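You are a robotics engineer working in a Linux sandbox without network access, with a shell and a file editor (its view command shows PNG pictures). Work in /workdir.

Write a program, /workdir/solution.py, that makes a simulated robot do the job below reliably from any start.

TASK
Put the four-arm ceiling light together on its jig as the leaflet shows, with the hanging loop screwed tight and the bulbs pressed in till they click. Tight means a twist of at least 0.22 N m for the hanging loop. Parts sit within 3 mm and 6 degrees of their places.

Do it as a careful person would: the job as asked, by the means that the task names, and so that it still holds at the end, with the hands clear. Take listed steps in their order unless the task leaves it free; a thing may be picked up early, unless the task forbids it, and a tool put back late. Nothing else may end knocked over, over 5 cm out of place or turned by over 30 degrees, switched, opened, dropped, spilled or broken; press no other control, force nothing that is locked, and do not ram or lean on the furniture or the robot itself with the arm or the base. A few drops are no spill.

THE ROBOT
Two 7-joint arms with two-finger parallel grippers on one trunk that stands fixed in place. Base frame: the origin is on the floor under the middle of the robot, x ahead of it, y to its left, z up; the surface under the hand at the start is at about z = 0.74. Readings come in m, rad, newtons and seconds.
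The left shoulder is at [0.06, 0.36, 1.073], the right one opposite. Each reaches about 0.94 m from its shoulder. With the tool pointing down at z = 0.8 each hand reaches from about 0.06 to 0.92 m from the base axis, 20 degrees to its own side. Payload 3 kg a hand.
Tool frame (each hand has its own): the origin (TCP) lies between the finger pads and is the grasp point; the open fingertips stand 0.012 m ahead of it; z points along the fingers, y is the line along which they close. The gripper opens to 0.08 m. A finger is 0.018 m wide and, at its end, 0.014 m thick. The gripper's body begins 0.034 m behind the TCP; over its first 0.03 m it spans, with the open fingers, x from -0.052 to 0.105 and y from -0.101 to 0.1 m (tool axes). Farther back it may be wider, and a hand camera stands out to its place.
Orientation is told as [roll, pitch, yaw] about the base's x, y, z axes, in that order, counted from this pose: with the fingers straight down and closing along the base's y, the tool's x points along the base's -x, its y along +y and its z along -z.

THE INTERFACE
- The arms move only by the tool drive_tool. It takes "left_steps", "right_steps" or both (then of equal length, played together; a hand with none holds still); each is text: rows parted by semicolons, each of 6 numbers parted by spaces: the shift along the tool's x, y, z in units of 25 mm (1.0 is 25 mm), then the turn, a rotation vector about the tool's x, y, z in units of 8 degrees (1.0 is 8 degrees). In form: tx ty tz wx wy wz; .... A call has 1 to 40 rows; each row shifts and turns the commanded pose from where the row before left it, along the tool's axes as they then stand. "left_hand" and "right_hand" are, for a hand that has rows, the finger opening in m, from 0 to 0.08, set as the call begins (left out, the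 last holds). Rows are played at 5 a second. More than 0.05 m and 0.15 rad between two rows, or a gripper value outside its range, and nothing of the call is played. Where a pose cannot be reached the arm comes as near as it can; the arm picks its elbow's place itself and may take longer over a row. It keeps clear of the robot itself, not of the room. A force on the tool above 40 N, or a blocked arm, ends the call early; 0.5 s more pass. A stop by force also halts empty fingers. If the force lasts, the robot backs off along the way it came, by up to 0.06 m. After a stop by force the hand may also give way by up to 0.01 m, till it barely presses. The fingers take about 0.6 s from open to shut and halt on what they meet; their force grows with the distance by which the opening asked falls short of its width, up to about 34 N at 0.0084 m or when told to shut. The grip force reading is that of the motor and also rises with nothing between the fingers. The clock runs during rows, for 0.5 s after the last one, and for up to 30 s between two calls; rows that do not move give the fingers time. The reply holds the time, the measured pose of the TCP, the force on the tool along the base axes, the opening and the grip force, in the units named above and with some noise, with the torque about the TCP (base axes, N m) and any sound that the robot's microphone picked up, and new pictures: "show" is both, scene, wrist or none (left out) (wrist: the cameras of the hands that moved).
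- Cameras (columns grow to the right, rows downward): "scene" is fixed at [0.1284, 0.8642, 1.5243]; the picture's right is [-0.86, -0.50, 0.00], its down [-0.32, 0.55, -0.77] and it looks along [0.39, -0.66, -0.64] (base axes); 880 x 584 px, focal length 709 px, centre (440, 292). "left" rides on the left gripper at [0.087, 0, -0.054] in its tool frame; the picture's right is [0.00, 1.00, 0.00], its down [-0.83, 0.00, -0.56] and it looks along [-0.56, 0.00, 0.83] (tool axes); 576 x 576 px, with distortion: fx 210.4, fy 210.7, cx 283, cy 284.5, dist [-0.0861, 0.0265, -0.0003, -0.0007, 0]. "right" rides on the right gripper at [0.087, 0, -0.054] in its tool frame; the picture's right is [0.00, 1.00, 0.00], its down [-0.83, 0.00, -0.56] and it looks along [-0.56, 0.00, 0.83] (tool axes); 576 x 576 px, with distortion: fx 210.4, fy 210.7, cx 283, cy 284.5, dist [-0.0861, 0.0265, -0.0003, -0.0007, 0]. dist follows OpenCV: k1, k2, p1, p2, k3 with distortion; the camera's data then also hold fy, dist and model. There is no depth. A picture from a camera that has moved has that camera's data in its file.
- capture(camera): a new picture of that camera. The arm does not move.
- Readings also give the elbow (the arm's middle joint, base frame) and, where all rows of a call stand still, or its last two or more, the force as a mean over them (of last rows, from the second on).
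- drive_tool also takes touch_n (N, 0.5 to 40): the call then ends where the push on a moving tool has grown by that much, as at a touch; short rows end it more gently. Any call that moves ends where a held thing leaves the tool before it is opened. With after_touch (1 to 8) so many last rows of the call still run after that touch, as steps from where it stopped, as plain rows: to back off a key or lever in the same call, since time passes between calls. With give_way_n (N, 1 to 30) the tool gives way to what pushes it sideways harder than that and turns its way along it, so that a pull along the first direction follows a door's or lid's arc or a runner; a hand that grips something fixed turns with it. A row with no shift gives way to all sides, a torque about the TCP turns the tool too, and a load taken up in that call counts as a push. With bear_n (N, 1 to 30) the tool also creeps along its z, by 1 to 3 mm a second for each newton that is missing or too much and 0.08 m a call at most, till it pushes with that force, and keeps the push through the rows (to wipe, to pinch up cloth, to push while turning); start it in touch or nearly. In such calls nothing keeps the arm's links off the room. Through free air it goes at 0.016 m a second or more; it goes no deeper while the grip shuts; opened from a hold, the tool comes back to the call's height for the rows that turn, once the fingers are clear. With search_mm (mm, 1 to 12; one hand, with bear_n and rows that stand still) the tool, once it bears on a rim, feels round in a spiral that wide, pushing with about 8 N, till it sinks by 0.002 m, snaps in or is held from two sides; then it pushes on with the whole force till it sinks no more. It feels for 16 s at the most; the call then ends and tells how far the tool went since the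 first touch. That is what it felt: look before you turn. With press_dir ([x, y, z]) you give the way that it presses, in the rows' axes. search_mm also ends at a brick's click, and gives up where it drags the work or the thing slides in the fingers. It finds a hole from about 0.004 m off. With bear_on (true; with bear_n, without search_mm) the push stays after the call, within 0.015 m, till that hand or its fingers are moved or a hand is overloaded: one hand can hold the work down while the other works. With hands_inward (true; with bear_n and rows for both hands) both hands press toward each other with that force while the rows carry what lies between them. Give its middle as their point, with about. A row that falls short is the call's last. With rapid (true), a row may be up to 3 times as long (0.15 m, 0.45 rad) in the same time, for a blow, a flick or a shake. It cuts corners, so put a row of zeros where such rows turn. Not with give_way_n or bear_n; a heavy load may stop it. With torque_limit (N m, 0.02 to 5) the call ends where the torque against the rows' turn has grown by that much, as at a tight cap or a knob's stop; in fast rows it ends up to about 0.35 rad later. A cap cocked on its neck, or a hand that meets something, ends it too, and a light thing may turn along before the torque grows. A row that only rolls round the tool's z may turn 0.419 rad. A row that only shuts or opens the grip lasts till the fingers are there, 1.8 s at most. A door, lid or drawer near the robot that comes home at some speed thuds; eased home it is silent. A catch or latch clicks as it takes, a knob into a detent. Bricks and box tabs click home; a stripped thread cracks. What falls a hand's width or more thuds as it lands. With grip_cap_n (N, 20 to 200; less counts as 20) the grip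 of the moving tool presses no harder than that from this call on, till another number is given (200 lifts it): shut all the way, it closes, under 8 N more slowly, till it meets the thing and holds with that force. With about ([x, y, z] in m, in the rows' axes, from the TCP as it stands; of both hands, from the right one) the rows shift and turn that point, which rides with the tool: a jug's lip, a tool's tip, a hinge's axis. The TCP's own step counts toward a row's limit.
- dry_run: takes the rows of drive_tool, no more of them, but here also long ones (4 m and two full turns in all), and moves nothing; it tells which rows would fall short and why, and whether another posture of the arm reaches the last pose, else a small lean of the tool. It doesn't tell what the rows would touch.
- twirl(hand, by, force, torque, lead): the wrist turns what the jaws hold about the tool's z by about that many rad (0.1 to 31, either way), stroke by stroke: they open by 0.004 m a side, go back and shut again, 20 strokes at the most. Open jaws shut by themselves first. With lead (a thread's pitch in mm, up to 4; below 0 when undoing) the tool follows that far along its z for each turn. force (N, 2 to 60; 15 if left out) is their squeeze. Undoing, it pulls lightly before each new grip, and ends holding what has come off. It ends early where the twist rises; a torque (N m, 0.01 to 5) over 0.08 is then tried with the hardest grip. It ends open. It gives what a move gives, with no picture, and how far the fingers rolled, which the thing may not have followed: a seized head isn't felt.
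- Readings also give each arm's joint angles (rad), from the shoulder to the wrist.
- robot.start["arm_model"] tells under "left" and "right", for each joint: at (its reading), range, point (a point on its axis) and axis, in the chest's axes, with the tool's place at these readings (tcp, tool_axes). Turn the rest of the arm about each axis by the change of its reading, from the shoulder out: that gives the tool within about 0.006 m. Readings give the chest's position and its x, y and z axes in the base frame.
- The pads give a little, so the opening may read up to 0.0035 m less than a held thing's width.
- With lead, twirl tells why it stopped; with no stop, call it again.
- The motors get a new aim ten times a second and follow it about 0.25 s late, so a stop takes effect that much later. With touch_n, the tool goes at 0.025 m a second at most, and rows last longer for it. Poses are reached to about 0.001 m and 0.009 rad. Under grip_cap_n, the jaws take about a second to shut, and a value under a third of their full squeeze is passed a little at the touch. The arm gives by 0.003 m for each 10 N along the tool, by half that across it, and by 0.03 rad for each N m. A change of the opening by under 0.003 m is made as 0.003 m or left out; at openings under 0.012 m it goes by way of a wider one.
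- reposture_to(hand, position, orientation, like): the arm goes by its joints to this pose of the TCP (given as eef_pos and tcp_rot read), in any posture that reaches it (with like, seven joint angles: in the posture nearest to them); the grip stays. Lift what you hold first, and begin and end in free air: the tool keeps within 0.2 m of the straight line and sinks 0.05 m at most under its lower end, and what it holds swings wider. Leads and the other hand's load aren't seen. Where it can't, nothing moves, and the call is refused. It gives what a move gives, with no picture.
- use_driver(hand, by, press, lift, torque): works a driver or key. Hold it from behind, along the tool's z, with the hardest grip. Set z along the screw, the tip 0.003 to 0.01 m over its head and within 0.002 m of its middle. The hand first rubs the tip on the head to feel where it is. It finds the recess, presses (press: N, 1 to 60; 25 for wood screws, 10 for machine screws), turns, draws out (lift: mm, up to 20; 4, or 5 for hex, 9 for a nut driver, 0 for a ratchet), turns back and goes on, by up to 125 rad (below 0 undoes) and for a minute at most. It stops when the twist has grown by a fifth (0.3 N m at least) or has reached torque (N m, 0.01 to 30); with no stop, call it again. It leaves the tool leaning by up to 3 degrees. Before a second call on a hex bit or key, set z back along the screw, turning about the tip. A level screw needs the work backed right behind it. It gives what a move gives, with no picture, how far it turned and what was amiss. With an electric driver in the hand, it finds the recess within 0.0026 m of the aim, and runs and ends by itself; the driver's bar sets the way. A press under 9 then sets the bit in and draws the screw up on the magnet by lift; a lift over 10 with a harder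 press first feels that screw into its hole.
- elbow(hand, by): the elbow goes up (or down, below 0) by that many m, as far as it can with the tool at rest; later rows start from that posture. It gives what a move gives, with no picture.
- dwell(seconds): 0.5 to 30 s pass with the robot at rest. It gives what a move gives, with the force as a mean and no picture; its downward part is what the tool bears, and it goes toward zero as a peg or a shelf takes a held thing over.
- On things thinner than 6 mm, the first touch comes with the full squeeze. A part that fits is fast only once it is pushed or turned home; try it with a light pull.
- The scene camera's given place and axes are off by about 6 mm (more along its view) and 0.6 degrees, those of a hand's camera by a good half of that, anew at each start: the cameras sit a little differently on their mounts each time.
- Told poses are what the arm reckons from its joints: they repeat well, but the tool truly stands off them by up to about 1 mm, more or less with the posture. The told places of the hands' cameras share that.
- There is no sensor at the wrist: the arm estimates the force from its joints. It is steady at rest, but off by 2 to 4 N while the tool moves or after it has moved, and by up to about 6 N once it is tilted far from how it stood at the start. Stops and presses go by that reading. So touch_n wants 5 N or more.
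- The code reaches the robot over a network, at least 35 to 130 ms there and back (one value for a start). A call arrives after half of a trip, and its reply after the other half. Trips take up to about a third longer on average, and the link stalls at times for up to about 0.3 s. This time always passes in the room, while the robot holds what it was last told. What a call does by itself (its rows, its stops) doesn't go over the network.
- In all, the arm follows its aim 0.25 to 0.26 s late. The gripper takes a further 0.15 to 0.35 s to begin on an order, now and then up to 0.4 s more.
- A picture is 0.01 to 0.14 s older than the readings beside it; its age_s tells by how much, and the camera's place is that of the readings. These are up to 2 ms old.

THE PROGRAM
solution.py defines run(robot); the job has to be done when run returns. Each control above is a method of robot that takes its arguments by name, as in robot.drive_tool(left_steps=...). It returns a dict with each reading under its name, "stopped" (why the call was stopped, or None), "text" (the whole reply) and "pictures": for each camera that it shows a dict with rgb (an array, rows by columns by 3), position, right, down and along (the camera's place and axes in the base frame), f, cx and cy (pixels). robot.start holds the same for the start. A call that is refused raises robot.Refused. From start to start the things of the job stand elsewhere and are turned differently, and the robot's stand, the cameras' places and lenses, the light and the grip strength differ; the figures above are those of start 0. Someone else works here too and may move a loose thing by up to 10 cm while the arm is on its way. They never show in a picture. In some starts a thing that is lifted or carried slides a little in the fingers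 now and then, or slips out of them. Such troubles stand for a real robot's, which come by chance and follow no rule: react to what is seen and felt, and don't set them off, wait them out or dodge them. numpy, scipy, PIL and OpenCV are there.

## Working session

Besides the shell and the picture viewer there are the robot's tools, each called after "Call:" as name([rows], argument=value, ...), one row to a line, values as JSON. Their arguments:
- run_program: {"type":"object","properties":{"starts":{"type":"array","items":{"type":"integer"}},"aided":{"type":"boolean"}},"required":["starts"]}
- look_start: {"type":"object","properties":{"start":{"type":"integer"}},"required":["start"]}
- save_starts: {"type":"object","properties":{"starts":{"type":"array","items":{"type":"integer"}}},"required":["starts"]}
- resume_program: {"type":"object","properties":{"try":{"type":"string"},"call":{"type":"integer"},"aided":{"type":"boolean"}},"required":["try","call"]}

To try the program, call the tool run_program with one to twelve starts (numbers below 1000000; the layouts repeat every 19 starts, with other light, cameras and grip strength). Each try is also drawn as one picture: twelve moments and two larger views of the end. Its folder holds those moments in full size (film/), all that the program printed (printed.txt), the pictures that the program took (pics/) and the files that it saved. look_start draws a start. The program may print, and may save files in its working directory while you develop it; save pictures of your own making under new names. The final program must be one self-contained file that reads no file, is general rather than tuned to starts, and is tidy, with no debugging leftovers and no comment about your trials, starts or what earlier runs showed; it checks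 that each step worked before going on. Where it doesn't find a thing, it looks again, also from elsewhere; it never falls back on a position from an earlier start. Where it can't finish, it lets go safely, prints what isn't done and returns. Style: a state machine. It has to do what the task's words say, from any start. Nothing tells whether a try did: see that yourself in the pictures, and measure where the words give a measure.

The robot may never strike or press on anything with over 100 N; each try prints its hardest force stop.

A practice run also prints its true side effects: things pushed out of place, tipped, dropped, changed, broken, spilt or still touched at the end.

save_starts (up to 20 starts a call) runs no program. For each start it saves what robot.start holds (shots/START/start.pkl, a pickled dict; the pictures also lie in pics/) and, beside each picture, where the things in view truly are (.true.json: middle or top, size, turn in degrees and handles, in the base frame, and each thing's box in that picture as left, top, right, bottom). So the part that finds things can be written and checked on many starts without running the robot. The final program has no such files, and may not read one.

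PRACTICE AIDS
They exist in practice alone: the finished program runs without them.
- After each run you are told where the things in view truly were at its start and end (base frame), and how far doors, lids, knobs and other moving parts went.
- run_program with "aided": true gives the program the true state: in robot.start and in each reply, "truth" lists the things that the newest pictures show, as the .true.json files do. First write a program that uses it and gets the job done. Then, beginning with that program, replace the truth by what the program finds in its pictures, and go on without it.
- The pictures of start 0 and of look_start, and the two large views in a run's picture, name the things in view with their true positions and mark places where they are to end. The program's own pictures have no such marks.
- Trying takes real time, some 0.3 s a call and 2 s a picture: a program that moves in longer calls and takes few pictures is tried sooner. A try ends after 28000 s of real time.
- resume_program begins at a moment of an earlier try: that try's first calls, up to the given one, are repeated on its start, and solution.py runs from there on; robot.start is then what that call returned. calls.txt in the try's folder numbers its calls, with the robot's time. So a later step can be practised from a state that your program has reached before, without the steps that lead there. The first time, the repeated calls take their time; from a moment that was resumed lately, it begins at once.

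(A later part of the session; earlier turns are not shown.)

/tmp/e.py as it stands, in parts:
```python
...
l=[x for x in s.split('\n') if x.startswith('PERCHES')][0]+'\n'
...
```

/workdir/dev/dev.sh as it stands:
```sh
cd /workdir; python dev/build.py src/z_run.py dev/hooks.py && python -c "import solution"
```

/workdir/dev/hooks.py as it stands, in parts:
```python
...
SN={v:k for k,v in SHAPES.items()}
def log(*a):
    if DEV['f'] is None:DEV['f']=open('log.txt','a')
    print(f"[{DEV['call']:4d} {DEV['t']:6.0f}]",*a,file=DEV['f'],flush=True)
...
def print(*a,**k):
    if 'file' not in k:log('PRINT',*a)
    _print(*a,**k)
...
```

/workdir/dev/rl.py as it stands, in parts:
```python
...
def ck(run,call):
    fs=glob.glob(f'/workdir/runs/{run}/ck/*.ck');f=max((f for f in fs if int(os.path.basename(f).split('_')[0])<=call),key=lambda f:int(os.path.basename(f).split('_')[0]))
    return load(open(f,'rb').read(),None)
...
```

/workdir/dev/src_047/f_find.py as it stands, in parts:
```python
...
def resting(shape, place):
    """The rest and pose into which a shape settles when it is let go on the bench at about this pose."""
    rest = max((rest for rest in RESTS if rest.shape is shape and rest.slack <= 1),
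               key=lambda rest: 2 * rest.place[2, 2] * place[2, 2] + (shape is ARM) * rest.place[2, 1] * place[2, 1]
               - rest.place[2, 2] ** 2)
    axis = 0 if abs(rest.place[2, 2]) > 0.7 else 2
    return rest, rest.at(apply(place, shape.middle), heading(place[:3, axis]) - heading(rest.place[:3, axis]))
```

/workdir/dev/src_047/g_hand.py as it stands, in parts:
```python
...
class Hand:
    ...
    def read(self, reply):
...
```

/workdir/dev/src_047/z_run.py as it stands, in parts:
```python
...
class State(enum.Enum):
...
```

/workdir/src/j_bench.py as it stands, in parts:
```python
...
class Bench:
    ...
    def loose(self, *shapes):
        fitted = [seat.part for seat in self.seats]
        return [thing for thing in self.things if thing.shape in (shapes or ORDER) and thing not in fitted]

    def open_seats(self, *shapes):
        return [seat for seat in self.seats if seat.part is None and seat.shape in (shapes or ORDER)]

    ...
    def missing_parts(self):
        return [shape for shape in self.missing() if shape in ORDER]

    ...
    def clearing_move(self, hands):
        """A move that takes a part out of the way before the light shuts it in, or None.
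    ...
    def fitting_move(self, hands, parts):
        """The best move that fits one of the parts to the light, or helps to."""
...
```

```bash
cd /workdir && cat > dev/t60.py <<'E'
# offline replay of the planner from the first CHOOSE checkpoint of dev runs
exec(open('/workdir/dev/rl.py').read())
half=int(sys.argv[1]);dirs=[d for p in sys.argv[2:] for d in sorted(glob.glob(f'/workdir/runs/{p}'))]
for d in dirs[half::2]:
    name=os.path.basename(d)
    try:c=next(int(l[1:5]) for l in open(d+'/log.txt') if l.rstrip().endswith('] CHOOSE'))
    except Exception:continue
    job,state,_=ck(name,c)
    if state is not State.CHOOSE:print(name,'state',state);continue
    b,hands=job.bench,job.hands;b.open_to_the_end=set();out=[];t0=time.process_time();n=0;worst=0
    if b.missing_parts():out.append('MISSING')
    for k in range(45):
        seats=b.open_seats()
        if not seats:break
        m=b.clearing_move(hands) or b.fitting_move(hands,b.loose(seats[0].shape))
        if not m.thing:out.append('STUCK:'+SN[seats[0].shape]);break
        n+=1;worst=max(worst,m.cost)
        if m.cost>5:out.append('%s%s%s:%.0f'%(SN[m.thing.shape],'~' if isinstance(m.grip,Drag) else '*' if isinstance(m.grip,Pinch) else '','' if m.seat else '>',m.cost))
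        if m.seat:m.thing.place=m.goal;m.seat.part=m.thing
        elif isinstance(m.grip,Drag):m.thing.place=m.goal
        else:m.thing.rest,m.thing.place=resting(m.thing.shape,m.goal);m.thing.set_aside+=1
    else:out.append('ENDLESS')
    print(name[:3],name[9:],'L%d'%(int(name[9:])%19),n,'cpu %.0f'%(time.process_time()-t0),*out,flush=True)
E
export OPENBLAS_NUM_THREADS=1; P="048_* 047_* 044_* 042_* 036_*"; (timeout 570 python dev/t60.py 0 $P > dev/o1 2>&1 & timeout 570 python dev/t60.py 1 $P > dev/o2 2>&1; wait); cat dev/o1 dev/o2 | sort -k3,3V
```

```text
036 95 L0 22 cpu 27 BULB>:6
044 114 L0 22 cpu 35 BULB>:6
042 96 L1 24 cpu 15
044 115 L1 24 cpu 25
042 97 L2 23 cpu 39 DISH>:5 BULB>:9
044 116 L2 23 cpu 42 DISH>:5 BULB>:9
042 98 L3 24 cpu 13
044 117 L3 24 cpu 20
042 99 L4 21 cpu 15 LOOP~>:10
044 118 L4 21 cpu 15 LOOP~>:10
042 100 L5 23 cpu 13
044 119 L5 23 cpu 22
042 101 L6 24 cpu 25 LOOP~>:10
047 120 L6 23 cpu 19 LOOP~>:10
042 102 L7 23 cpu 15
047 121 L7 23 cpu 17
036 84 L8 26 cpu 16
042 103 L8 26 cpu 26
047 122 L8 25 cpu 20
036 85 L9 24 cpu 11
042 104 L9 24 cpu 14
047 123 L9 24 cpu 12
036 86 L10 23 cpu 12
042 105 L10 23 cpu 18
048 124 L10 23 cpu 12
036 87 L11 25 cpu 15 ARM:17
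042 106 L11 25 cpu 17 LOOP>:5 ARM:17
048 125 L11 25 cpu 15 ARM:17
036 88 L12 22 cpu 10
042 107 L12 22 cpu 12
048 126 L12 22 cpu 14
036 89 L13 25 cpu 28 DISH>:7
044 108 L13 24 cpu 30 DISH>:7
048 127 L13 25 cpu 23
036 90 L14 25 cpu 21 LOOP>:7 BULB>:6
044 109 L14 25 cpu 25 LOOP>:6 BULB>:6
036 91 L15 22 cpu 15 BULB>:7
044 110 L15 23 cpu 26 BULB>:7
036 92 L16 24 cpu 11
044 111 L16 24 cpu 14
036 93 L17 23 cpu 10
044 112 L17 22 cpu 14
036 94 L18 21 cpu 9
044 113 L18 21 cpu 11
```

```bash
cd /workdir && cp -r src dev/src_049 && echo "{}" > dev/faults.txt && sh dev/dev.sh
```

```text
2841 lines
```

Call:
run_program(starts=[128,129,130,131,132,133,134,135,136,137,138,146], aided=true)

```text
start 128: the program ran to its end; ended at 2063 s after 642 calls; force stops 0; side effects: none; picture: runs/049_start128/film.png
truly, at the start (base frame, m): light arm middle [0.713, 0.201, 0.777], turned -160.0 degrees; glass dish middle [0.518, -0.173, 0.747], turned -158.0 degrees; candle tube middle [0.525, -0.044, 0.76], turned 58.0 degrees; light arm middle [0.492, 0.097, 0.777], turned 31.0 degrees; glass dish middle [0.358, -0.226, 0.747], turned -93.0 degrees; candle tube middle [0.765, -0.016, 0.76], turned 176.0 degrees; light arm middle [0.669, 0.279, 0.777], turned 165.0 degrees; glass dish middle [0.857, -0.29, 0.747], turned -179.0 degrees; candle tube middle [0.734, -0.498, 0.76], turned 77.0 degrees; light arm middle [0.461, 0.32, 0.777], turned -120.0 degrees; glass dish middle [0.707, -0.212, 0.747], turned -73.0 degrees; candle tube middle [0.593, 0.042, 0.76], turned 74.0 degrees; brass column middle [0.609, 0.366, 0.783], turned -86.0 degrees; candle bulb middle [0.736, -0.133, 0.752], turned 49.0 degrees; candle bulb middle [0.723, -0.418, 0.752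], turned -113.0 degrees; candle bulb middle [0.521, -0.317, 0.752], turned -167.0 degrees
truly, at the end (base frame, m): light arm middle [0.7, -0.02, 0.812], turned -46.0 degrees; glass dish middle [0.569, -0.051, 0.811], turned -83.0 degrees; candle tube middle [0.732, 0.111, 0.829], turned 13.0 degrees; light arm middle [0.7, 0.08, 0.812], turned 45.0 degrees; glass dish middle [0.57, 0.114, 0.811], turned -17.0 degrees; candle tube middle [0.569, -0.051, 0.829], turned -123.0 degrees; light arm middle [0.601, 0.081, 0.812], turned 133.0 degrees; glass dish middle [0.731, 0.112, 0.811], turned 105.0 degrees; candle tube middle [0.571, 0.113, 0.829], turned 151.0 degrees; light arm middle [0.6, -0.019, 0.812], turned -135.0 degrees; glass dish middle [0.73, -0.052, 0.811], turned 137.0 degrees; candle tube middle [0.731, -0.052, 0.829], turned -164.0 degrees; brass column middle [0.65, 0.03, 0.841], turned -178.0 degrees; candle bulb middle [0.73, -0.052, 0.868], turned -137.0 degrees; candle bulb middle [0.731, 0.111, 0.868], turned 105.0 degrees; candle bulb middle [0.569, -0.05, 0.868], turned -78.0 degrees
A dish is not seen in its place.
The light is put together.

start 129: the program ran to its end; ended at 1808 s after 590 calls; force stops 0; side effects: none; picture: runs/049_start129/film.png
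truly, at the start (base frame, m): light arm middle [0.663, 0.366, 0.777], turned -23.0 degrees; glass dish middle [0.598, 0.115, 0.747], turned -149.0 degrees; candle tube middle [0.644, -0.004, 0.76], turned -65.0 degrees; light arm middle [0.492, 0.397, 0.777], turned 58.0 degrees; glass dish middle [0.736, -0.143, 0.747], turned -79.0 degrees; candle tube middle [0.49, 0.058, 0.76], turned 32.0 degrees; light arm middle [0.525, 0.574, 0.777], turned -3.0 degrees; glass dish middle [0.798, 0.099, 0.747], turned -176.0 degrees; candle tube middle [0.852, -0.177, 0.76], turned 108.0 degrees; light arm middle [0.79, 0.338, 0.777], turned -61.0 degrees; glass dish middle [0.542, -0.067, 0.747], turned -177.0 degrees; candle tube middle [0.566, -0.242, 0.76], turned -178.0 degrees; brass column middle [0.767, 0.544, 0.783], turned 89.0 degrees; candle bulb middle [0.772, 0.007, 0.752], turned -163.0 degrees; candle bulb middle [0.874, -0.362, 0.752], turned 113.0 degrees; candle bulb middle [0.496, -0.163, 0.752], turned -135.0 degrees
truly, at the end (base frame, m): light arm middle [0.75, 0.18, 0.812], turned 45.0 degrees; glass dish middle [0.62, 0.211, 0.811], turned -104.0 degrees; candle tube middle [0.62, 0.211, 0.829], turned 175.0 degrees; light arm middle [0.65, 0.18, 0.812], turned 135.0 degrees; glass dish middle [0.782, 0.049, 0.811], turned -96.0 degrees; candle tube middle [0.619, 0.05, 0.829], turned 76.0 degrees; light arm middle [0.75, 0.08, 0.812], turned -45.0 degrees; glass dish middle [0.782, 0.21, 0.811], turned 154.0 degrees; candle tube middle [0.781, 0.049, 0.829], turned 47.0 degrees; light arm middle [0.65, 0.08, 0.812], turned -135.0 degrees; glass dish middle [0.619, 0.049, 0.811], turned -42.0 degrees; candle tube middle [0.781, 0.21, 0.829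], turned 137.0 degrees; brass column middle [0.699, 0.13, 0.841], turned 65.0 degrees; candle bulb middle [0.781, 0.049, 0.868], turned -120.0 degrees; candle bulb middle [0.782, 0.21, 0.868], turned 90.0 degrees; candle bulb middle [0.618, 0.049, 0.868], turned -75.0 degrees
The arm slipped out of the fingers.
The light is put together.

start 130: the program ran to its end; ended at 1775 s after 586 calls; force stops 0; side effects: none; picture: runs/049_start130/film.png
truly, at the start (base frame, m): light arm middle [0.63, 0.423, 0.777], turned -11.0 degrees; glass dish middle [0.595, -0.261, 0.747], turned -116.0 degrees; candle tube middle [0.558, -0.118, 0.76], turned -156.0 degrees; light arm middle [0.526, 0.346, 0.777], turned -7.0 degrees; glass dish middle [0.589, -0.369, 0.747], turned -58.0 degrees; candle tube middle [0.577, 0.048, 0.76], turned -82.0 degrees; light arm middle [0.805, 0.332, 0.777], turned -175.0 degrees; glass dish middle [0.74, -0.082, 0.747], turned -53.0 degrees; candle tube middle [0.933, -0.314, 0.76], turned -167.0 degrees; light arm middle [0.756, 0.195, 0.777], turned 107.0 degrees; glass dish middle [0.802, -0.2, 0.747], turned -85.0 degrees; candle tube middle [0.481, -0.334, 0.76], turned -144.0 degrees; brass column middle [0.353, 0.186, 0.783], turned -82.0 degrees; candle bulb middle [0.694, -0.394, 0.752], turned -99.0 degrees; candle bulb middle [0.638, -0.146, 0.752], turned -69.0 degrees; candle bulb middle [0.548, -0.059, 0.752], turned -101.0 degrees
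truly, at the end (base frame, m): light arm middle [0.7, 0.129, 0.812], turned 44.0 degrees; glass dish middle [0.732, 0.161, 0.811], turned 93.0 degrees; candle tube middle [0.73, -0.002, 0.829], turned -67.0 degrees; light arm middle [0.6, 0.031, 0.812], turned -136.0 degrees; glass dish middle [0.731, -0.002, 0.811], turned -14.0 degrees; candle tube middle [0.571, 0.163, 0.829], turned 38.0 degrees; light arm middle [0.6, 0.131, 0.812], turned 134.0 degrees; glass dish middle [0.571, 0.163, 0.811], turned -156.0 degrees; candle tube middle [0.732, 0.161, 0.829], turned 162.0 degrees; light arm middle [0.7, 0.029, 0.812], turned -46.0 degrees; glass dish middle [0.568, -0.001, 0.811], turned -70.0 degrees; candle tube middle [0.569, 0.0, 0.829], turned -84.0 degrees; brass column middle [0.65, 0.08, 0.841], turned -131.0 degrees; candle bulb middle [0.73, -0.002, 0.868], turned -120.0 degrees; candle bulb middle [0.732, 0.16, 0.868], turned 105.0 degrees; candle bulb middle [0.57, 0.162, 0.868], turned 42.0 degrees
The arm slipped out of the fingers.
The light is put together.

start 131: the program ran to its end; ended at 1741 s after 582 calls; force stops 0; side effects: none; picture: runs/049_start131/film.png
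truly, at the start (base frame, m): light arm middle [0.877, 0.443, 0.777], turned 174.0 degrees; glass dish middle [0.552, 0.037, 0.747], turned 57.0 degrees; candle tube middle [0.498, 0.306, 0.76], turned -173.0 degrees; light arm middle [0.636, 0.266, 0.777], turned -68.0 degrees; glass dish middle [0.938, -0.278, 0.747], turned -35.0 degrees; candle tube middle [0.474, -0.001, 0.76], turned 121.0 degrees; light arm middle [0.75, 0.408, 0.777], turned 121.0 degrees; glass dish middle [0.663, -0.122, 0.747], turned 109.0 degrees; candle tube middle [0.69, 0.023, 0.76], turned -106.0 degrees; light arm middle [0.574, 0.501, 0.777], turned -169.0 degrees; glass dish middle [0.569, -0.355, 0.747], turned -170.0 degrees; candle tube middle [0.671, -0.044, 0.76], turned 66.0 degrees; brass column middle [0.861, 0.539, 0.783], turned -142.0 degrees; candle bulb middle [0.468, -0.161, 0.752], turned -9.0 degrees; candle bulb middle [0.666, -0.316, 0.752], turned 8.0 degrees; candle bulb middle [0.858, -0.194, 0.752], turned -55.0 degrees
truly, at the end (base frame, m): light arm middle [0.649, 0.081, 0.812], turned -136.0 degrees; glass dish middle [0.618, 0.05, 0.811], turned 102.0 degrees; candle tube middle [0.781, 0.048, 0.829], turned 8.0 degrees; light arm middle [0.749, 0.08, 0.812], turned -46.0 degrees; glass dish middle [0.78, 0.048, 0.811], turned 40.0 degrees; candle tube middle [0.62, 0.214, 0.829], turned -105.0 degrees; light arm middle [0.751, 0.18, 0.812], turned 44.0 degrees; glass dish middle [0.782, 0.211, 0.811], turned 64.0 degrees; candle tube middle [0.618, 0.05, 0.829], turned -91.0 degrees; light arm middle [0.651, 0.181, 0.812], turned 133.0 degrees; glass dish middle [0.621, 0.214, 0.811], turned -80.0 degrees; candle tube middle [0.782, 0.21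, 0.829], turned 81.0 degrees; brass column middle [0.7, 0.131, 0.841], turned 35.0 degrees; candle bulb middle [0.621, 0.213, 0.868], turned 61.0 degrees; candle bulb middle [0.618, 0.05, 0.868], turned -75.0 degrees; candle bulb middle [0.78, 0.048, 0.868], turned -120.0 degrees
The light is put together.

start 132: the program ran to its end; ended at 1699 s after 545 calls; force stops 0; side effects: none; picture: runs/049_start132/film.png
truly, at the start (base frame, m): light arm middle [0.452, 0.146, 0.777], turned 102.0 degrees; glass dish middle [0.706, -0.122, 0.747], turned -158.0 degrees; candle tube middle [0.649, -0.353, 0.76], turned -115.0 degrees; light arm middle [0.578, 0.076, 0.777], turned -82.0 degrees; glass dish middle [0.935, -0.25, 0.747], turned -120.0 degrees; candle tube middle [0.489, 0.016, 0.76], turned 23.0 degrees; light arm middle [0.734, 0.168, 0.777], turned 4.0 degrees; glass dish middle [0.516, -0.062, 0.747], turned -137.0 degrees; candle tube middle [0.626, -0.119, 0.76], turned 101.0 degrees; light arm middle [0.584, 0.239, 0.777], turned 51.0 degrees; glass dish middle [0.44, -0.23, 0.747], turned -134.0 degrees; candle tube middle [0.622, -0.285, 0.76], turned -45.0 degrees; brass column middle [0.853, 0.402, 0.783], turned -48.0 degrees; candle bulb middle [0.726, -0.415, 0.752], turned 99.0 degrees; candle bulb middle [0.803, -0.18, 0.752], turned 35.0 degrees; candle bulb middle [0.754, -0.278, 0.752], turned 1.0 degrees
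truly, at the end (base frame, m): light arm middle [0.75, -0.02, 0.812], turned -45.0 degrees; glass dish middle [0.781, -0.052, 0.811], turned 22.0 degrees; candle tube middle [0.781, 0.112, 0.829], turned 96.0 degrees; light arm middle [0.75, 0.081, 0.812], turned 45.0 degrees; glass dish middle [0.782, 0.112, 0.811], turned 179.0 degrees; candle tube middle [0.617, -0.05, 0.829], turned -66.0 degrees; light arm middle [0.649, -0.019, 0.812], turned -136.0 degrees; glass dish middle [0.62, 0.112, 0.811], turned -122.0 degrees; candle tube middle [0.781, -0.051, 0.829], turned -18.0 degrees; light arm middle [0.651, 0.081, 0.812], turned 134.0 degrees; glass dish middle [0.617, -0.05, 0.811], turned 136.0 degrees; candle tube middle [0.62, 0.111, 0.829], turned 14.0 degrees; brass column middle [0.7, 0.03, 0.841], turned -124.0 degrees; candle bulb middle [0.781, 0.112, 0.868], turned 104.0 degrees; candle bulb middle [0.62, 0.112, 0.868], turned 41.0 degrees; candle bulb middle [0.78, -0.051, 0.868], turned -136.0 degrees
The light is put together.

start 133: the program ran to its end; ended at 1672 s after 568 calls; force stops 0; side effects: none; picture: runs/049_start133/film.png
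truly, at the start (base frame, m): light arm middle [0.47, 0.332, 0.777], turned -15.0 degrees; glass dish middle [0.458, -0.032, 0.747], turned 61.0 degrees; candle tube middle [0.472, 0.18, 0.76], turned -149.0 degrees; light arm middle [0.613, 0.561, 0.777], turned -141.0 degrees; glass dish middle [0.56, -0.206, 0.747], turned -89.0 degrees; candle tube middle [0.575, -0.275, 0.76], turned -53.0 degrees; light arm middle [0.789, 0.341, 0.777], turned -109.0 degrees; glass dish middle [0.615, -0.04, 0.747], turned 99.0 degrees; candle tube middle [0.565, 0.112, 0.76], turned 23.0 degrees; light arm middle [0.586, 0.22, 0.777], turned 39.0 degrees; glass dish middle [0.773, -0.092, 0.747], turned -81.0 degrees; candle tube middle [0.553, -0.374, 0.76], turned 140.0 degrees; brass column middle [0.695, 0.382, 0.783], turned 11.0 degrees; candle bulb middle [0.731, -0.009, 0.752], turned 118.0 degrees; candle bulb middle [0.718, -0.186, 0.752], turned 100.0 degrees; candle bulb middle [0.883, -0.138, 0.752], turned -10.0 degrees
truly, at the end (base frame, m): light arm middle [0.65, 0.08, 0.812], turned -135.0 degrees; glass dish middle [0.619, 0.049, 0.811], turned 32.0 degrees; candle tube middle [0.619, 0.212, 0.829], turned 46.0 degrees; light arm middle [0.75, 0.08, 0.812], turned -45.0 degrees; glass dish middle [0.783, 0.21, 0.811], turned 15.0 degrees; candle tube middle [0.782, 0.211, 0.829], turned 36.0 degrees; light arm middle [0.65, 0.18, 0.812], turned 135.0 degrees; glass dish middle [0.62, 0.211, 0.811], turned -140.0 degrees; candle tube middle [0.619, 0.049, 0.829], turned 129.0 degrees; light arm middle [0.751, 0.18, 0.812], turned 44.0 degrees; glass dish middle [0.782, 0.049, 0.811], turned -66.0 degrees; candle tube middle [0.781, 0.05, 0.829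], turned 95.0 degrees; brass column middle [0.7, 0.13, 0.841], turned -7.0 degrees; candle bulb middle [0.619, 0.211, 0.868], turned 46.0 degrees; candle bulb middle [0.781, 0.049, 0.868], turned -39.0 degrees; candle bulb middle [0.782, 0.21, 0.868], turned 87.0 degrees
The light is put together.

start 134: the program ran to its end; ended at 1767 s after 563 calls; force stops 0; side effects: none; picture: runs/049_start134/film.png
truly, at the start (base frame, m): light arm middle [0.659, 0.405, 0.777], turned -70.0 degrees; glass dish middle [0.874, -0.3, 0.747], turned 152.0 degrees; candle tube middle [0.525, -0.041, 0.76], turned -148.0 degrees; light arm middle [0.493, 0.126, 0.777], turned 60.0 degrees; glass dish middle [0.61, 0.012, 0.747], turned -150.0 degrees; candle tube middle [0.634, -0.076, 0.76], turned 45.0 degrees; light arm middle [0.808, 0.076, 0.777], turned 87.0 degrees; glass dish middle [0.694, -0.074, 0.747], turned -88.0 degrees; candle tube middle [0.821, -0.46, 0.76], turned 125.0 degrees; light arm middle [0.63, 0.135, 0.777], turned 137.0 degrees; glass dish middle [0.48, -0.314, 0.747], turned -100.0 degrees; candle tube middle [0.525, -0.158, 0.76], turned -66.0 degrees; brass column middle [0.892, 0.288, 0.783], turned 174.0 degrees; candle bulb middle [0.567, -0.421, 0.752], turned -165.0 degrees; candle bulb middle [0.665, -0.179, 0.752], turned 72.0 degrees; candle bulb middle [0.57, -0.233, 0.752], turned -58.0 degrees
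truly, at the end (base frame, m): light arm middle [0.75, 0.08, 0.812], turned 45.0 degrees; glass dish middle [0.78, -0.051, 0.811], turned 122.0 degrees; candle tube middle [0.619, -0.051, 0.829], turned 2.0 degrees; light arm middle [0.65, 0.081, 0.812], turned 135.0 degrees; glass dish middle [0.619, 0.112, 0.811], turned -120.0 degrees; candle tube middle [0.782, 0.111, 0.829], turned -15.0 degrees; light arm middle [0.65, -0.02, 0.812], turned -135.0 degrees; glass dish middle [0.782, 0.112, 0.811], turned 167.0 degrees; candle tube middle [0.62, 0.112, 0.829], turned -161.0 degrees; light arm middle [0.75, -0.02, 0.812], turned -46.0 degrees; glass dish middle [0.619, -0.05, 0.811], turned -175.0 degrees; candle tube middle [0.78, -0.051, 0.829], turned 53.0 degrees; brass column middle [0.7, 0.03, 0.841], turned 82.0 degrees; candle bulb middle [0.619, -0.051, 0.868], turned -76.0 degrees; candle bulb middle [0.78, -0.051, 0.868], turned -120.0 degrees; candle bulb middle [0.62, 0.112, 0.868], turned 44.0 degrees
The light is put together.

start 135: the program ran to its end; ended at 1817 s after 567 calls; force stops 0; side effects: none; picture: runs/049_start135/film.png
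truly, at the start (base frame, m): light arm middle [0.647, 0.257, 0.777], turned -155.0 degrees; glass dish middle [0.797, 0.106, 0.747], turned 92.0 degrees; candle tube middle [0.671, -0.303, 0.76], turned 104.0 degrees; light arm middle [0.452, 0.267, 0.777], turned 32.0 degrees; glass dish middle [0.482, -0.11, 0.747], turned -171.0 degrees; candle tube middle [0.687, 0.025, 0.76], turned -44.0 degrees; light arm middle [0.542, 0.585, 0.777], turned -24.0 degrees; glass dish middle [0.604, -0.316, 0.747], turned 80.0 degrees; candle tube middle [0.755, -0.339, 0.76], turned -111.0 degrees; light arm middle [0.588, 0.348, 0.777], turned 0.0 degrees; glass dish middle [0.849, -0.394, 0.747], turned 48.0 degrees; candle tube middle [0.651, -0.246, 0.76], turned -179.0 degrees; brass column middle [0.747, 0.559, 0.783], turned -154.0 degrees; candle bulb middle [0.563, 0.117, 0.752], turned -134.0 degrees; candle bulb middle [0.913, -0.164, 0.752], turned 177.0 degrees; candle bulb middle [0.762, -0.187, 0.753], turned 60.0 degrees
truly, at the end (base frame, m): light arm middle [0.75, 0.08, 0.812], turned -44.0 degrees; glass dish middle [0.618, 0.049, 0.811], turned 44.0 degrees; candle tube middle [0.782, 0.05, 0.829], turned -31.0 degrees; light arm middle [0.65, 0.181, 0.812], turned 135.0 degrees; glass dish middle [0.781, 0.212, 0.811], turned -111.0 degrees; candle tube middle [0.62, 0.212, 0.829], turned 135.0 degrees; light arm middle [0.65, 0.08, 0.812], turned -135.0 degrees; glass dish middle [0.782, 0.05, 0.811], turned 5.0 degrees; candle tube middle [0.618, 0.049, 0.829], turned 54.0 degrees; light arm middle [0.75, 0.18, 0.812], turned 45.0 degrees; glass dish middle [0.62, 0.213, 0.811], turned 168.0 degrees; candle tube middle [0.781, 0.211, 0.829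], turned -59.0 degrees; brass column middle [0.7, 0.13, 0.841], turned 172.0 degrees; candle bulb middle [0.619, 0.212, 0.868], turned 45.0 degrees; candle bulb middle [0.781, 0.212, 0.868], turned 88.0 degrees; candle bulb middle [0.782, 0.05, 0.868], turned -121.0 degrees
The light is put together.

start 136: the program ran to its end; ended at 1715 s after 570 calls; force stops 0; side effects: none; picture: runs/049_start136/film.png
truly, at the start (base frame, m): light arm middle [0.499, -0.058, 0.777], turned 139.0 degrees; glass dish middle [0.562, -0.365, 0.747], turned -36.0 degrees; candle tube middle [0.715, -0.133, 0.76], turned -35.0 degrees; light arm middle [0.555, 0.067, 0.777], turned -141.0 degrees; glass dish middle [0.524, -0.477, 0.747], turned 60.0 degrees; candle tube middle [0.693, -0.211, 0.76], turned 98.0 degrees; light arm middle [0.69, 0.037, 0.777], turned 177.0 degrees; glass dish middle [0.895, -0.506, 0.747], turned -167.0 degrees; candle tube middle [0.579, -0.152, 0.76], turned 140.0 degrees; light arm middle [0.589, 0.252, 0.777], turned -56.0 degrees; glass dish middle [0.622, -0.239, 0.747], turned -93.0 degrees; candle tube middle [0.652, -0.594, 0.76], turned 167.0 degrees; brass column middle [0.874, 0.329, 0.783], turned 153.0 degrees; candle bulb middle [0.603, -0.479, 0.752], turned -33.0 degrees; candle bulb middle [0.806, -0.434, 0.752], turned -78.0 degrees; candle bulb middle [0.663, -0.344, 0.752], turned 51.0 degrees
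truly, at the end (base frame, m): light arm middle [0.6, -0.169, 0.812], turned -136.0 degrees; glass dish middle [0.732, -0.201, 0.811], turned -36.0 degrees; candle tube middle [0.732, -0.039, 0.829], turned 86.0 degrees; light arm middle [0.7, -0.07, 0.812], turned 45.0 degrees; glass dish middle [0.569, -0.037, 0.811], turned 166.0 degrees; candle tube middle [0.568, -0.2, 0.829], turned -83.0 degrees; light arm middle [0.7, -0.17, 0.812], turned -45.0 degrees; glass dish middle [0.568, -0.2, 0.811], turned -47.0 degrees; candle tube middle [0.732, -0.201, 0.829], turned 154.0 degrees; light arm middle [0.6, -0.069, 0.812], turned 135.0 degrees; glass dish middle [0.732, -0.038, 0.811], turned -3.0 degrees; candle tube middle [0.569, -0.039, 0.829], turned 167.0 degrees; brass column middle [0.651, -0.12, 0.841], turned 96.0 degrees; candle bulb middle [0.568, -0.2, 0.868], turned -76.0 degrees; candle bulb middle [0.731, -0.201, 0.868], turned -136.0 degrees; candle bulb middle [0.569, -0.038, 0.868], turned 180.0 degrees
The light is put together.

start 137: the program ran to its end; ended at 2104 s after 675 calls; force stops 0; side effects: none; picture: runs/049_start137/film.png
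truly, at the start (base frame, m): light arm middle [0.45, 0.267, 0.777], turned 76.0 degrees; glass dish middle [0.65, 0.012, 0.747], turned 80.0 degrees; candle tube middle [0.548, -0.079, 0.76], turned 21.0 degrees; light arm middle [0.828, 0.45, 0.777], turned -157.0 degrees; glass dish middle [0.571, -0.189, 0.747], turned -97.0 degrees; candle tube middle [0.867, -0.208, 0.76], turned -95.0 degrees; light arm middle [0.597, 0.394, 0.777], turned -172.0 degrees; glass dish middle [0.482, 0.086, 0.747], turned 58.0 degrees; candle tube middle [0.718, -0.025, 0.76], turned 168.0 degrees; light arm middle [0.589, 0.514, 0.777], turned 105.0 degrees; glass dish middle [0.675, -0.092, 0.747], turned 74.0 degrees; candle tube middle [0.817, -0.378, 0.76], turned 77.0 degrees; brass column middle [0.402, 0.486, 0.783], turned 96.0 degrees; candle bulb middle [0.485, -0.08, 0.752], turned 158.0 degrees; candle bulb middle [0.478, -0.213, 0.752], turned -81.0 degrees; candle bulb middle [0.427, -0.138, 0.752], turned 67.0 degrees
truly, at the end (base frame, m): light arm middle [0.601, 0.181, 0.812], turned 134.0 degrees; glass dish middle [0.733, 0.21, 0.811], turned 6.0 degrees; candle tube middle [0.733, 0.21, 0.829], turned -75.0 degrees; light arm middle [0.7, 0.08, 0.812], turned -45.0 degrees; glass dish middle [0.732, 0.049, 0.811], turned -93.0 degrees; candle tube middle [0.569, 0.048, 0.829], turned -34.0 degrees; light arm middle [0.6, 0.08, 0.812], turned -135.0 degrees; glass dish middle [0.57, 0.214, 0.811], turned -107.0 degrees; candle tube middle [0.732, 0.049, 0.829], turned 155.0 degrees; light arm middle [0.701, 0.18, 0.812], turned 44.0 degrees; glass dish middle [0.569, 0.049, 0.811], turned 59.0 degrees; candle tube middle [0.571, 0.213, 0.829],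 turned 152.0 degrees; brass column middle [0.65, 0.129, 0.841], turned 19.0 degrees; candle bulb middle [0.57, 0.212, 0.868], turned 42.0 degrees; candle bulb middle [0.732, 0.211, 0.868], turned 104.0 degrees; candle bulb middle [0.569, 0.049, 0.868], turned -78.0 degrees
The arm slipped out of the fingers.
The arm slipped out of the fingers.
The candle tube slipped out of the fingers.
The light is put together.

start 138: the program ran to its end; ended at 1873 s after 584 calls; force stops 0; side effects: none; picture: runs/049_start138/film.png
truly, at the start (base frame, m): light arm middle [0.428, 0.058, 0.777], turned 73.0 degrees; glass dish middle [0.536, -0.15, 0.747], turned -113.0 degrees; candle tube middle [0.474, -0.237, 0.76], turned -47.0 degrees; light arm middle [0.642, 0.022, 0.777], turned -113.0 degrees; glass dish middle [0.591, -0.461, 0.747], turned -49.0 degrees; candle tube middle [0.528, 0.059, 0.76], turned 52.0 degrees; light arm middle [0.693, 0.336, 0.777], turned -95.0 degrees; glass dish middle [0.86, -0.437, 0.747], turned 14.0 degrees; candle tube middle [0.681, -0.24, 0.76], turned -46.0 degrees; light arm middle [0.686, 0.151, 0.777], turned -59.0 degrees; glass dish middle [0.456, -0.431, 0.747], turned -39.0 degrees; candle tube middle [0.585, -0.258, 0.76], turned -116.0 degrees; brass column middle [0.873, 0.252, 0.783], turned 38.0 degrees; candle bulb middle [0.829, -0.525, 0.752], turned -109.0 degrees; candle bulb middle [0.787, -0.425, 0.752], turned 170.0 degrees; candle bulb middle [0.69, -0.349, 0.752], turned -78.0 degrees
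truly, at the end (base frame, m): light arm middle [0.7, -0.17, 0.812], turned -45.0 degrees; glass dish middle [0.569, -0.202, 0.811], turned -38.0 degrees; candle tube middle [0.569, -0.201, 0.829], turned 104.0 degrees; light arm middle [0.701, -0.07, 0.812], turned 44.0 degrees; glass dish middle [0.569, -0.038, 0.811], turned 41.0 degrees; candle tube middle [0.569, -0.039, 0.829], turned 68.0 degrees; light arm middle [0.6, -0.17, 0.812], turned -135.0 degrees; glass dish middle [0.734, -0.04, 0.811], turned -16.0 degrees; candle tube middle [0.733, -0.04, 0.829], turned -31.0 degrees; light arm middle [0.6, -0.069, 0.812], turned 135.0 degrees; glass dish middle [0.731, -0.202, 0.811], turned -38.0 degrees; candle tube middle [0.73, -0.202, 0.829], turned -146.0 degrees; brass column middle [0.65, -0.12, 0.841], turned 36.0 degrees; candle bulb middle [0.569, -0.038, 0.868], turned 44.0 degrees; candle bulb middle [0.731, -0.202, 0.868], turned -135.0 degrees; candle bulb middle [0.569, -0.201, 0.868], turned -75.0 degrees
The light is put together.

start 146: the program ran to its end; ended at 1818 s after 613 calls; force stops 0; side effects: none; picture: runs/049_start146/film.png
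truly, at the start (base frame, m): light arm middle [0.613, 0.445, 0.777], turned -122.0 degrees; glass dish middle [0.475, -0.264, 0.747], turned 80.0 degrees; candle tube middle [0.528, -0.33, 0.76], turned 6.0 degrees; light arm middle [0.493, 0.126, 0.777], turned 171.0 degrees; glass dish middle [0.51, -0.031, 0.747], turned -16.0 degrees; candle tube middle [0.791, 0.118, 0.76], turned 78.0 degrees; light arm middle [0.734, 0.207, 0.777], turned -71.0 degrees; glass dish middle [0.934, -0.245, 0.747], turned -52.0 degrees; candle tube middle [0.917, -0.351, 0.76], turned -73.0 degrees; light arm middle [0.734, 0.52, 0.777], turned -64.0 degrees; glass dish middle [0.705, -0.203, 0.747], turned -112.0 degrees; candle tube middle [0.574, -0.141, 0.76], turned 127.0 degrees; brass column middle [0.918, 0.379, 0.783], turned -41.0 degrees; candle bulb middle [0.693, -0.055, 0.752], turned 11.0 degrees; candle bulb middle [0.789, -0.075, 0.752], turned 59.0 degrees; candle bulb middle [0.654, -0.127, 0.752], turned 64.0 degrees
truly, at the end (base frame, m): light arm middle [0.75, 0.03, 0.812], turned -45.0 degrees; glass dish middle [0.782, 0.161, 0.811], turned -40.0 degrees; candle tube middle [0.618, -0.001, 0.829], turned 146.0 degrees; light arm middle [0.65, 0.13, 0.812], turned 134.0 degrees; glass dish middle [0.618, -0.001, 0.811], turned -1.0 degrees; candle tube middle [0.781, 0.161, 0.829], turned -58.0 degrees; light arm middle [0.75, 0.131, 0.812], turned 45.0 degrees; glass dish middle [0.781, 0.0, 0.811], turned -82.0 degrees; candle tube middle [0.619, 0.162, 0.829], turned -103.0 degrees; light arm middle [0.649, 0.03, 0.812], turned -136.0 degrees; glass dish middle [0.619, 0.163, 0.811], turned 98.0 degrees; candle tube middle [0.781, 0.0, 0.829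], turned -97.0 degrees; brass column middle [0.7, 0.08, 0.841], turned -128.0 degrees; candle bulb middle [0.781, -0.001, 0.868], turned -134.0 degrees; candle bulb middle [0.619, 0.162, 0.868], turned 45.0 degrees; candle bulb middle [0.618, -0.001, 0.868], turned -89.0 degrees
The arm slipped out of the fingers.
The hanging loop slipped out of the fingers.
The candle tube slipped out of the fingers.
The light is put together.
```

```bash
cd /workdir && cat dev/acc.py; for r in 034 036 044 048 049; do echo $r; python dev/acc.py $r | tail -14 | cut -c1-170; done
```

```text
import sys,glob,pickle,numpy as np,math
np.set_printoptions(precision=1,suppress=True,linewidth=200)
def final(d):
    f=open(d+'/looks.pkl','rb');T={};
    while True:
        try:r=pickle.load(f)
        except EOFError:break
        if r['truth']:last=r
        T[r['call']]=r['truth']
    out=[]
    for c in sorted(T)[-5:]:
        for t in T[c]:
            out=[o for o in out if not(o['name']==t['name'] and np.linalg.norm(np.subtract(o['centre'],t['centre']))<.02)]+[t]
    return out
for a in sys.argv[1:]:
  for d in sorted(glob.glob(f'/workdir/runs/{a}*')):
    try:T=final(d)
    except Exception as e:continue
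    arms=[t for t in T if 'arm' in t['name'] and t['centre'][2]>.8];col=[t for t in T if 'column' in t['name'] and t['centre'][2]>.8]
    if len(arms)<4 or not col:continue
    hub=np.array(col[0]['centre'][:2]);ang=[math.atan2(*(np.array(t['centre'][:2])-hub)[::-1]) for t in arms]
    yaw=np.angle(np.mean(np.exp(4j*np.array(ang))))/4
    S=np.array([hub+.115*np.array([math.cos(yaw+k*math.pi/2),math.sin(yaw+k*math.pi/2)]) for k in range(4)])
    s=d.split('/')[-1]
    for k in ('dish','tube','bulb'):
        P=[t for t in T if k in t['name'] and t['centre'][2]>.8]
        s+=f"  {k} {np.array([np.linalg.norm(S-t['centre'][:2],axis=1).min()*1e3 for t in P])} tilt {max([t['tilt'] for t in P]+[0])}"
    print(s)
034
034_start57  dish [1.4 0.4 0.4 1.5] tilt 0  tube [0.4 0.8 0.4 1.4] tilt 0  bulb [0.4 0.4 0.8] tilt 0
034_start58  dish [1.2 1.  1.7 0.5] tilt 0  tube [0.5 1.2 1.2 1. ] tilt 0  bulb [1.2 1.2 0.5] tilt 0
034_start60  dish [1.1 0.9 1.3 1.1] tilt 0  tube [1.3 1.1 0.7 0.9] tilt 0  bulb [0.7 0.7 0.9] tilt 0
034_start61  dish [1.6 1.3 2.  1.2] tilt 0  tube [1.6 0.7 1.  1.7] tilt 0  bulb [1.3 1.  0.7] tilt 0
034_start62  dish [1.1 1.1 0.3 1.3] tilt 0  tube [0.7 0.3 1.  1.1] tilt 0  bulb [0.7 1.  0.3] tilt 0
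034_start64  dish [0.3 1.  1.1 1.3] tilt 0  tube [0.3 1.3 1.2 0.3] tilt 0  bulb [1.2 0.3 0.7] tilt 0
034_start65  dish [2.3 1.3 0.3 0.7] tilt 0  tube [1.9 1.  1.2 0.3] tilt 0  bulb [0.7 0.7 1.1] tilt 0
034_start66  dish [1.  0.3 1.6 0.7] tilt 0  tube [0.7 1.3 0.3 1.2] tilt 0  bulb [0.7 1.2 1. ] tilt 0
034_start67  dish [1.7 2.1 1.4 1.7] tilt 0  tube [1.5 0.4 1.8 0.4] tilt 0  bulb [0.8 0.8 1.9] tilt 0
034_start69  dish [1.3 1.3 1.3 1. ] tilt 0  tube [0.7 0.7 0.7 1. ] tilt 0  bulb [0.7 0.7 0.7] tilt 0
034_start70  dish [0.5 1.5 0.5 0.5] tilt 0  tube [1.2 0.5 1.  0.5] tilt 0  bulb [0.5 0.5 0.5] tilt 0
034_start71  dish [1.3 0.7 1.2 0.3] tilt 0  tube [1.2 2.3 0.7 0.7] tilt 0  bulb [0.7 1.  0.7] tilt 0
036
036_start84  dish [] tilt 0  tube [] tilt 0  bulb [] tilt 0
036_start85  dish [2.5 2.2 1.3 0.3] tilt 0  tube [1.7 1.  1.3 1.9] tilt 180  bulb [0.7 0.3 1.3] tilt 0
036_start86  dish [0.4 0.8 0.4 0.8] tilt 0  tube [1.4 0.8 1.5 0.4] tilt 0  bulb [0.8 0.4] tilt 0
036_start87  dish [1.2 1.2 0.5 2.6] tilt 0  tube [1.  0.5 1.2 0.5] tilt 0  bulb [1.2 0.5 1.7] tilt 0
036_start88  dish [0.3 0.7 1.7 1.3] tilt 0  tube [0.3 1.2 0.7 0.7] tilt 0  bulb [0.3 0.7 0.7] tilt 0
036_start89  dish [1.  1.7 1.  1.9] tilt 0  tube [1.  1.  0.5 1.9] tilt 0  bulb [0.5 1.2 1.7] tilt 0
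036_start90  dish [1.2 0.7 1.3 2.2] tilt 0  tube [1.1 0.3 1.3 1.2] tilt 180  bulb [1.2 1.2 2.2] tilt 0
036_start91  dish [2.7 1.  1.3 1. ] tilt 0  tube [1.  1.3 2.  1. ] tilt 0  bulb [1. 1. 2.] tilt 0
036_start92  dish [1.3 0.8 1.  1.5] tilt 0  tube [1.3 0.8 0.7 0.4] tilt 180  bulb [0.4 0.4 1.3] tilt 0
036_start93  dish [1.  1.2 1.7 2.3] tilt 0  tube [1.2 2.  1.  1.6] tilt 0  bulb [1.3 1.  1.2] tilt 0
036_start94  dish [0.4 0.4 1.3 1.5] tilt 0  tube [1.5 0.4 0.7 0.4] tilt 0  bulb [0.4 0.8] tilt 0
036_start95  dish [1.  1.2 1.2 1. ] tilt 0  tube [1.2 0.3 0.3] tilt 0  bulb [] tilt 0
044
044_start109  dish [0.7 1.3 1.3 2.3] tilt 0  tube [1.1 2.3 2.7 1.3] tilt 180  bulb [1.9 0.3 1.7] tilt 0
044_start110  dish [1.2 0.5 1.  1.8] tilt 0  tube [1.8 0.5 0.5 1.2] tilt 0  bulb [1.2 1.8 1.2] tilt 0
044_start112  dish [0.4 1.  0.4 1.7] tilt 0  tube [0.4 1.4 0.7 1. ] tilt 0  bulb [0.7 0.4 0.8] tilt 0
044_start113  dish [1.2 0.5 2.4 0.5] tilt 0  tube [1.7 1.2 0.5 1.5] tilt 0  bulb [0.5 1.2 0.5] tilt 0
044_start114  dish [0.7 1.4 0.7 0.4] tilt 0  tube [1.4 0.7 1.4 0.4] tilt 0  bulb [0.4 0.4 0.4] tilt 0
044_start115  dish [2. 3. 2. 1.] tilt 0  tube [1.9 2.2 1.7 3. ] tilt 180  bulb [1.9 0.7 2.5] tilt 0
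044_start116  dish [1.5 1.4 0.4 0.8] tilt 0  tube [1.4 0.4 1.4 1.4] tilt 180  bulb [1.5 1.5 0.4] tilt 0
044_start117  dish [0.7 2.2 1.2 0.7] tilt 0  tube [1.  0.7 0.7 2. ] tilt 0  bulb [0.7 0.7 1.3] tilt 0
044_start118  dish [0.3 0.7 1.7 1.1] tilt 0  tube [0.3 1.  0.7 0.7] tilt 180  bulb [0.7 0.3 0.3] tilt 0
044_start119  dish [1.  0.5 0.5 0.5] tilt 0  tube [1.8 1.5 1.2 0.5] tilt 0  bulb [1.  1.2 1.8] tilt 0
048
048_start124  dish [0.8 0.8 2.3 0.8] tilt 0  tube [1.  1.5 0.8 2.4] tilt 0  bulb [1.5 0.8 1.5] tilt 0
048_start125  dish [2.9 2.9 1.3 1.1] tilt 0  tube [2.9 1.1 1.  2.9] tilt 0  bulb [1.7 3.2 1.3] tilt 0
048_start126  dish [0.5 1.7 1.5 1.2] tilt 0  tube [0.5 1.  0.5 0.5] tilt 0  bulb [0.5 0.5 0.5] tilt 0
048_start127  dish [1.  1.1 2.3 2.7] tilt 0  tube [2.3 1.  2.7] tilt 0  bulb [] tilt 0
049
049_start128  dish [1.  2.2 1.6 0.7] tilt 0  tube [0.3 1.  2.  0.3] tilt 0  bulb [0.7 1.  1.2] tilt 0
049_start129  dish [2.3 1.7 2.1 1.4] tilt 0  tube [2.3 1.9 0.8 1.5] tilt 0  bulb [0.8 2.1 0.4] tilt 0
049_start130  dish [0.5 0.5 1.7 0.5] tilt 0  tube [0.5 1.7 0.5 1.2] tilt 0  bulb [0.5 0.5 0.5] tilt 0
049_start131  dish [1.1 0.5 0.5 1.2] tilt 0  tube [1.  0.5 1.1 1.2] tilt 0  bulb [1.2 1.1 0.5] tilt 0
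049_start132  dish [0.3 1.3 0.7 1.3] tilt 0  tube [1.6 1.3 1.  1.2] tilt 0  bulb [1.6 0.7 1.2] tilt 0
049_start133  dish [0.5 1.9 1.2 1. ] tilt 0  tube [0.5 0.5 0.5 1.5] tilt 0  bulb [0.5 0.5 1.2 0.5] tilt 0
049_start134  dish [1.2 0.5 1.  1.2] tilt 0  tube [0.5 0.5 1.2 1.2] tilt 0  bulb [0.5 1.2 1.2] tilt 0
049_start135  dish [0.5 1.  1.8 1.9] tilt 0  tube [1.8 1.2 0.5 0.5] tilt 0  bulb [0.5 1.  1.8] tilt 0
049_start136  dish [0.7 1.7 1.6 1.3] tilt 0  tube [0.7 1.6 0.7 1.3] tilt 0  bulb [1.6 1.2 1.1] tilt 0
049_start137  dish [1.1 2.3 3.2 1.2] tilt 0  tube [1.1 1.  2.3 2.7] tilt 0  bulb [1.3 1.3 1.2] tilt 0
049_start138  dish [1.3 0.3 2.5 0.3] tilt 0  tube [0.7 0.7 1.6 1. ] tilt 0  bulb [0.3 0.3 0.7] tilt 0
049_start146  dish [0.8 0.8 1.4 1.7] tilt 0  tube [0.8 0.4 0.8 1.4] tilt 0  bulb [0.4 0.8 0.8] tilt 0
```

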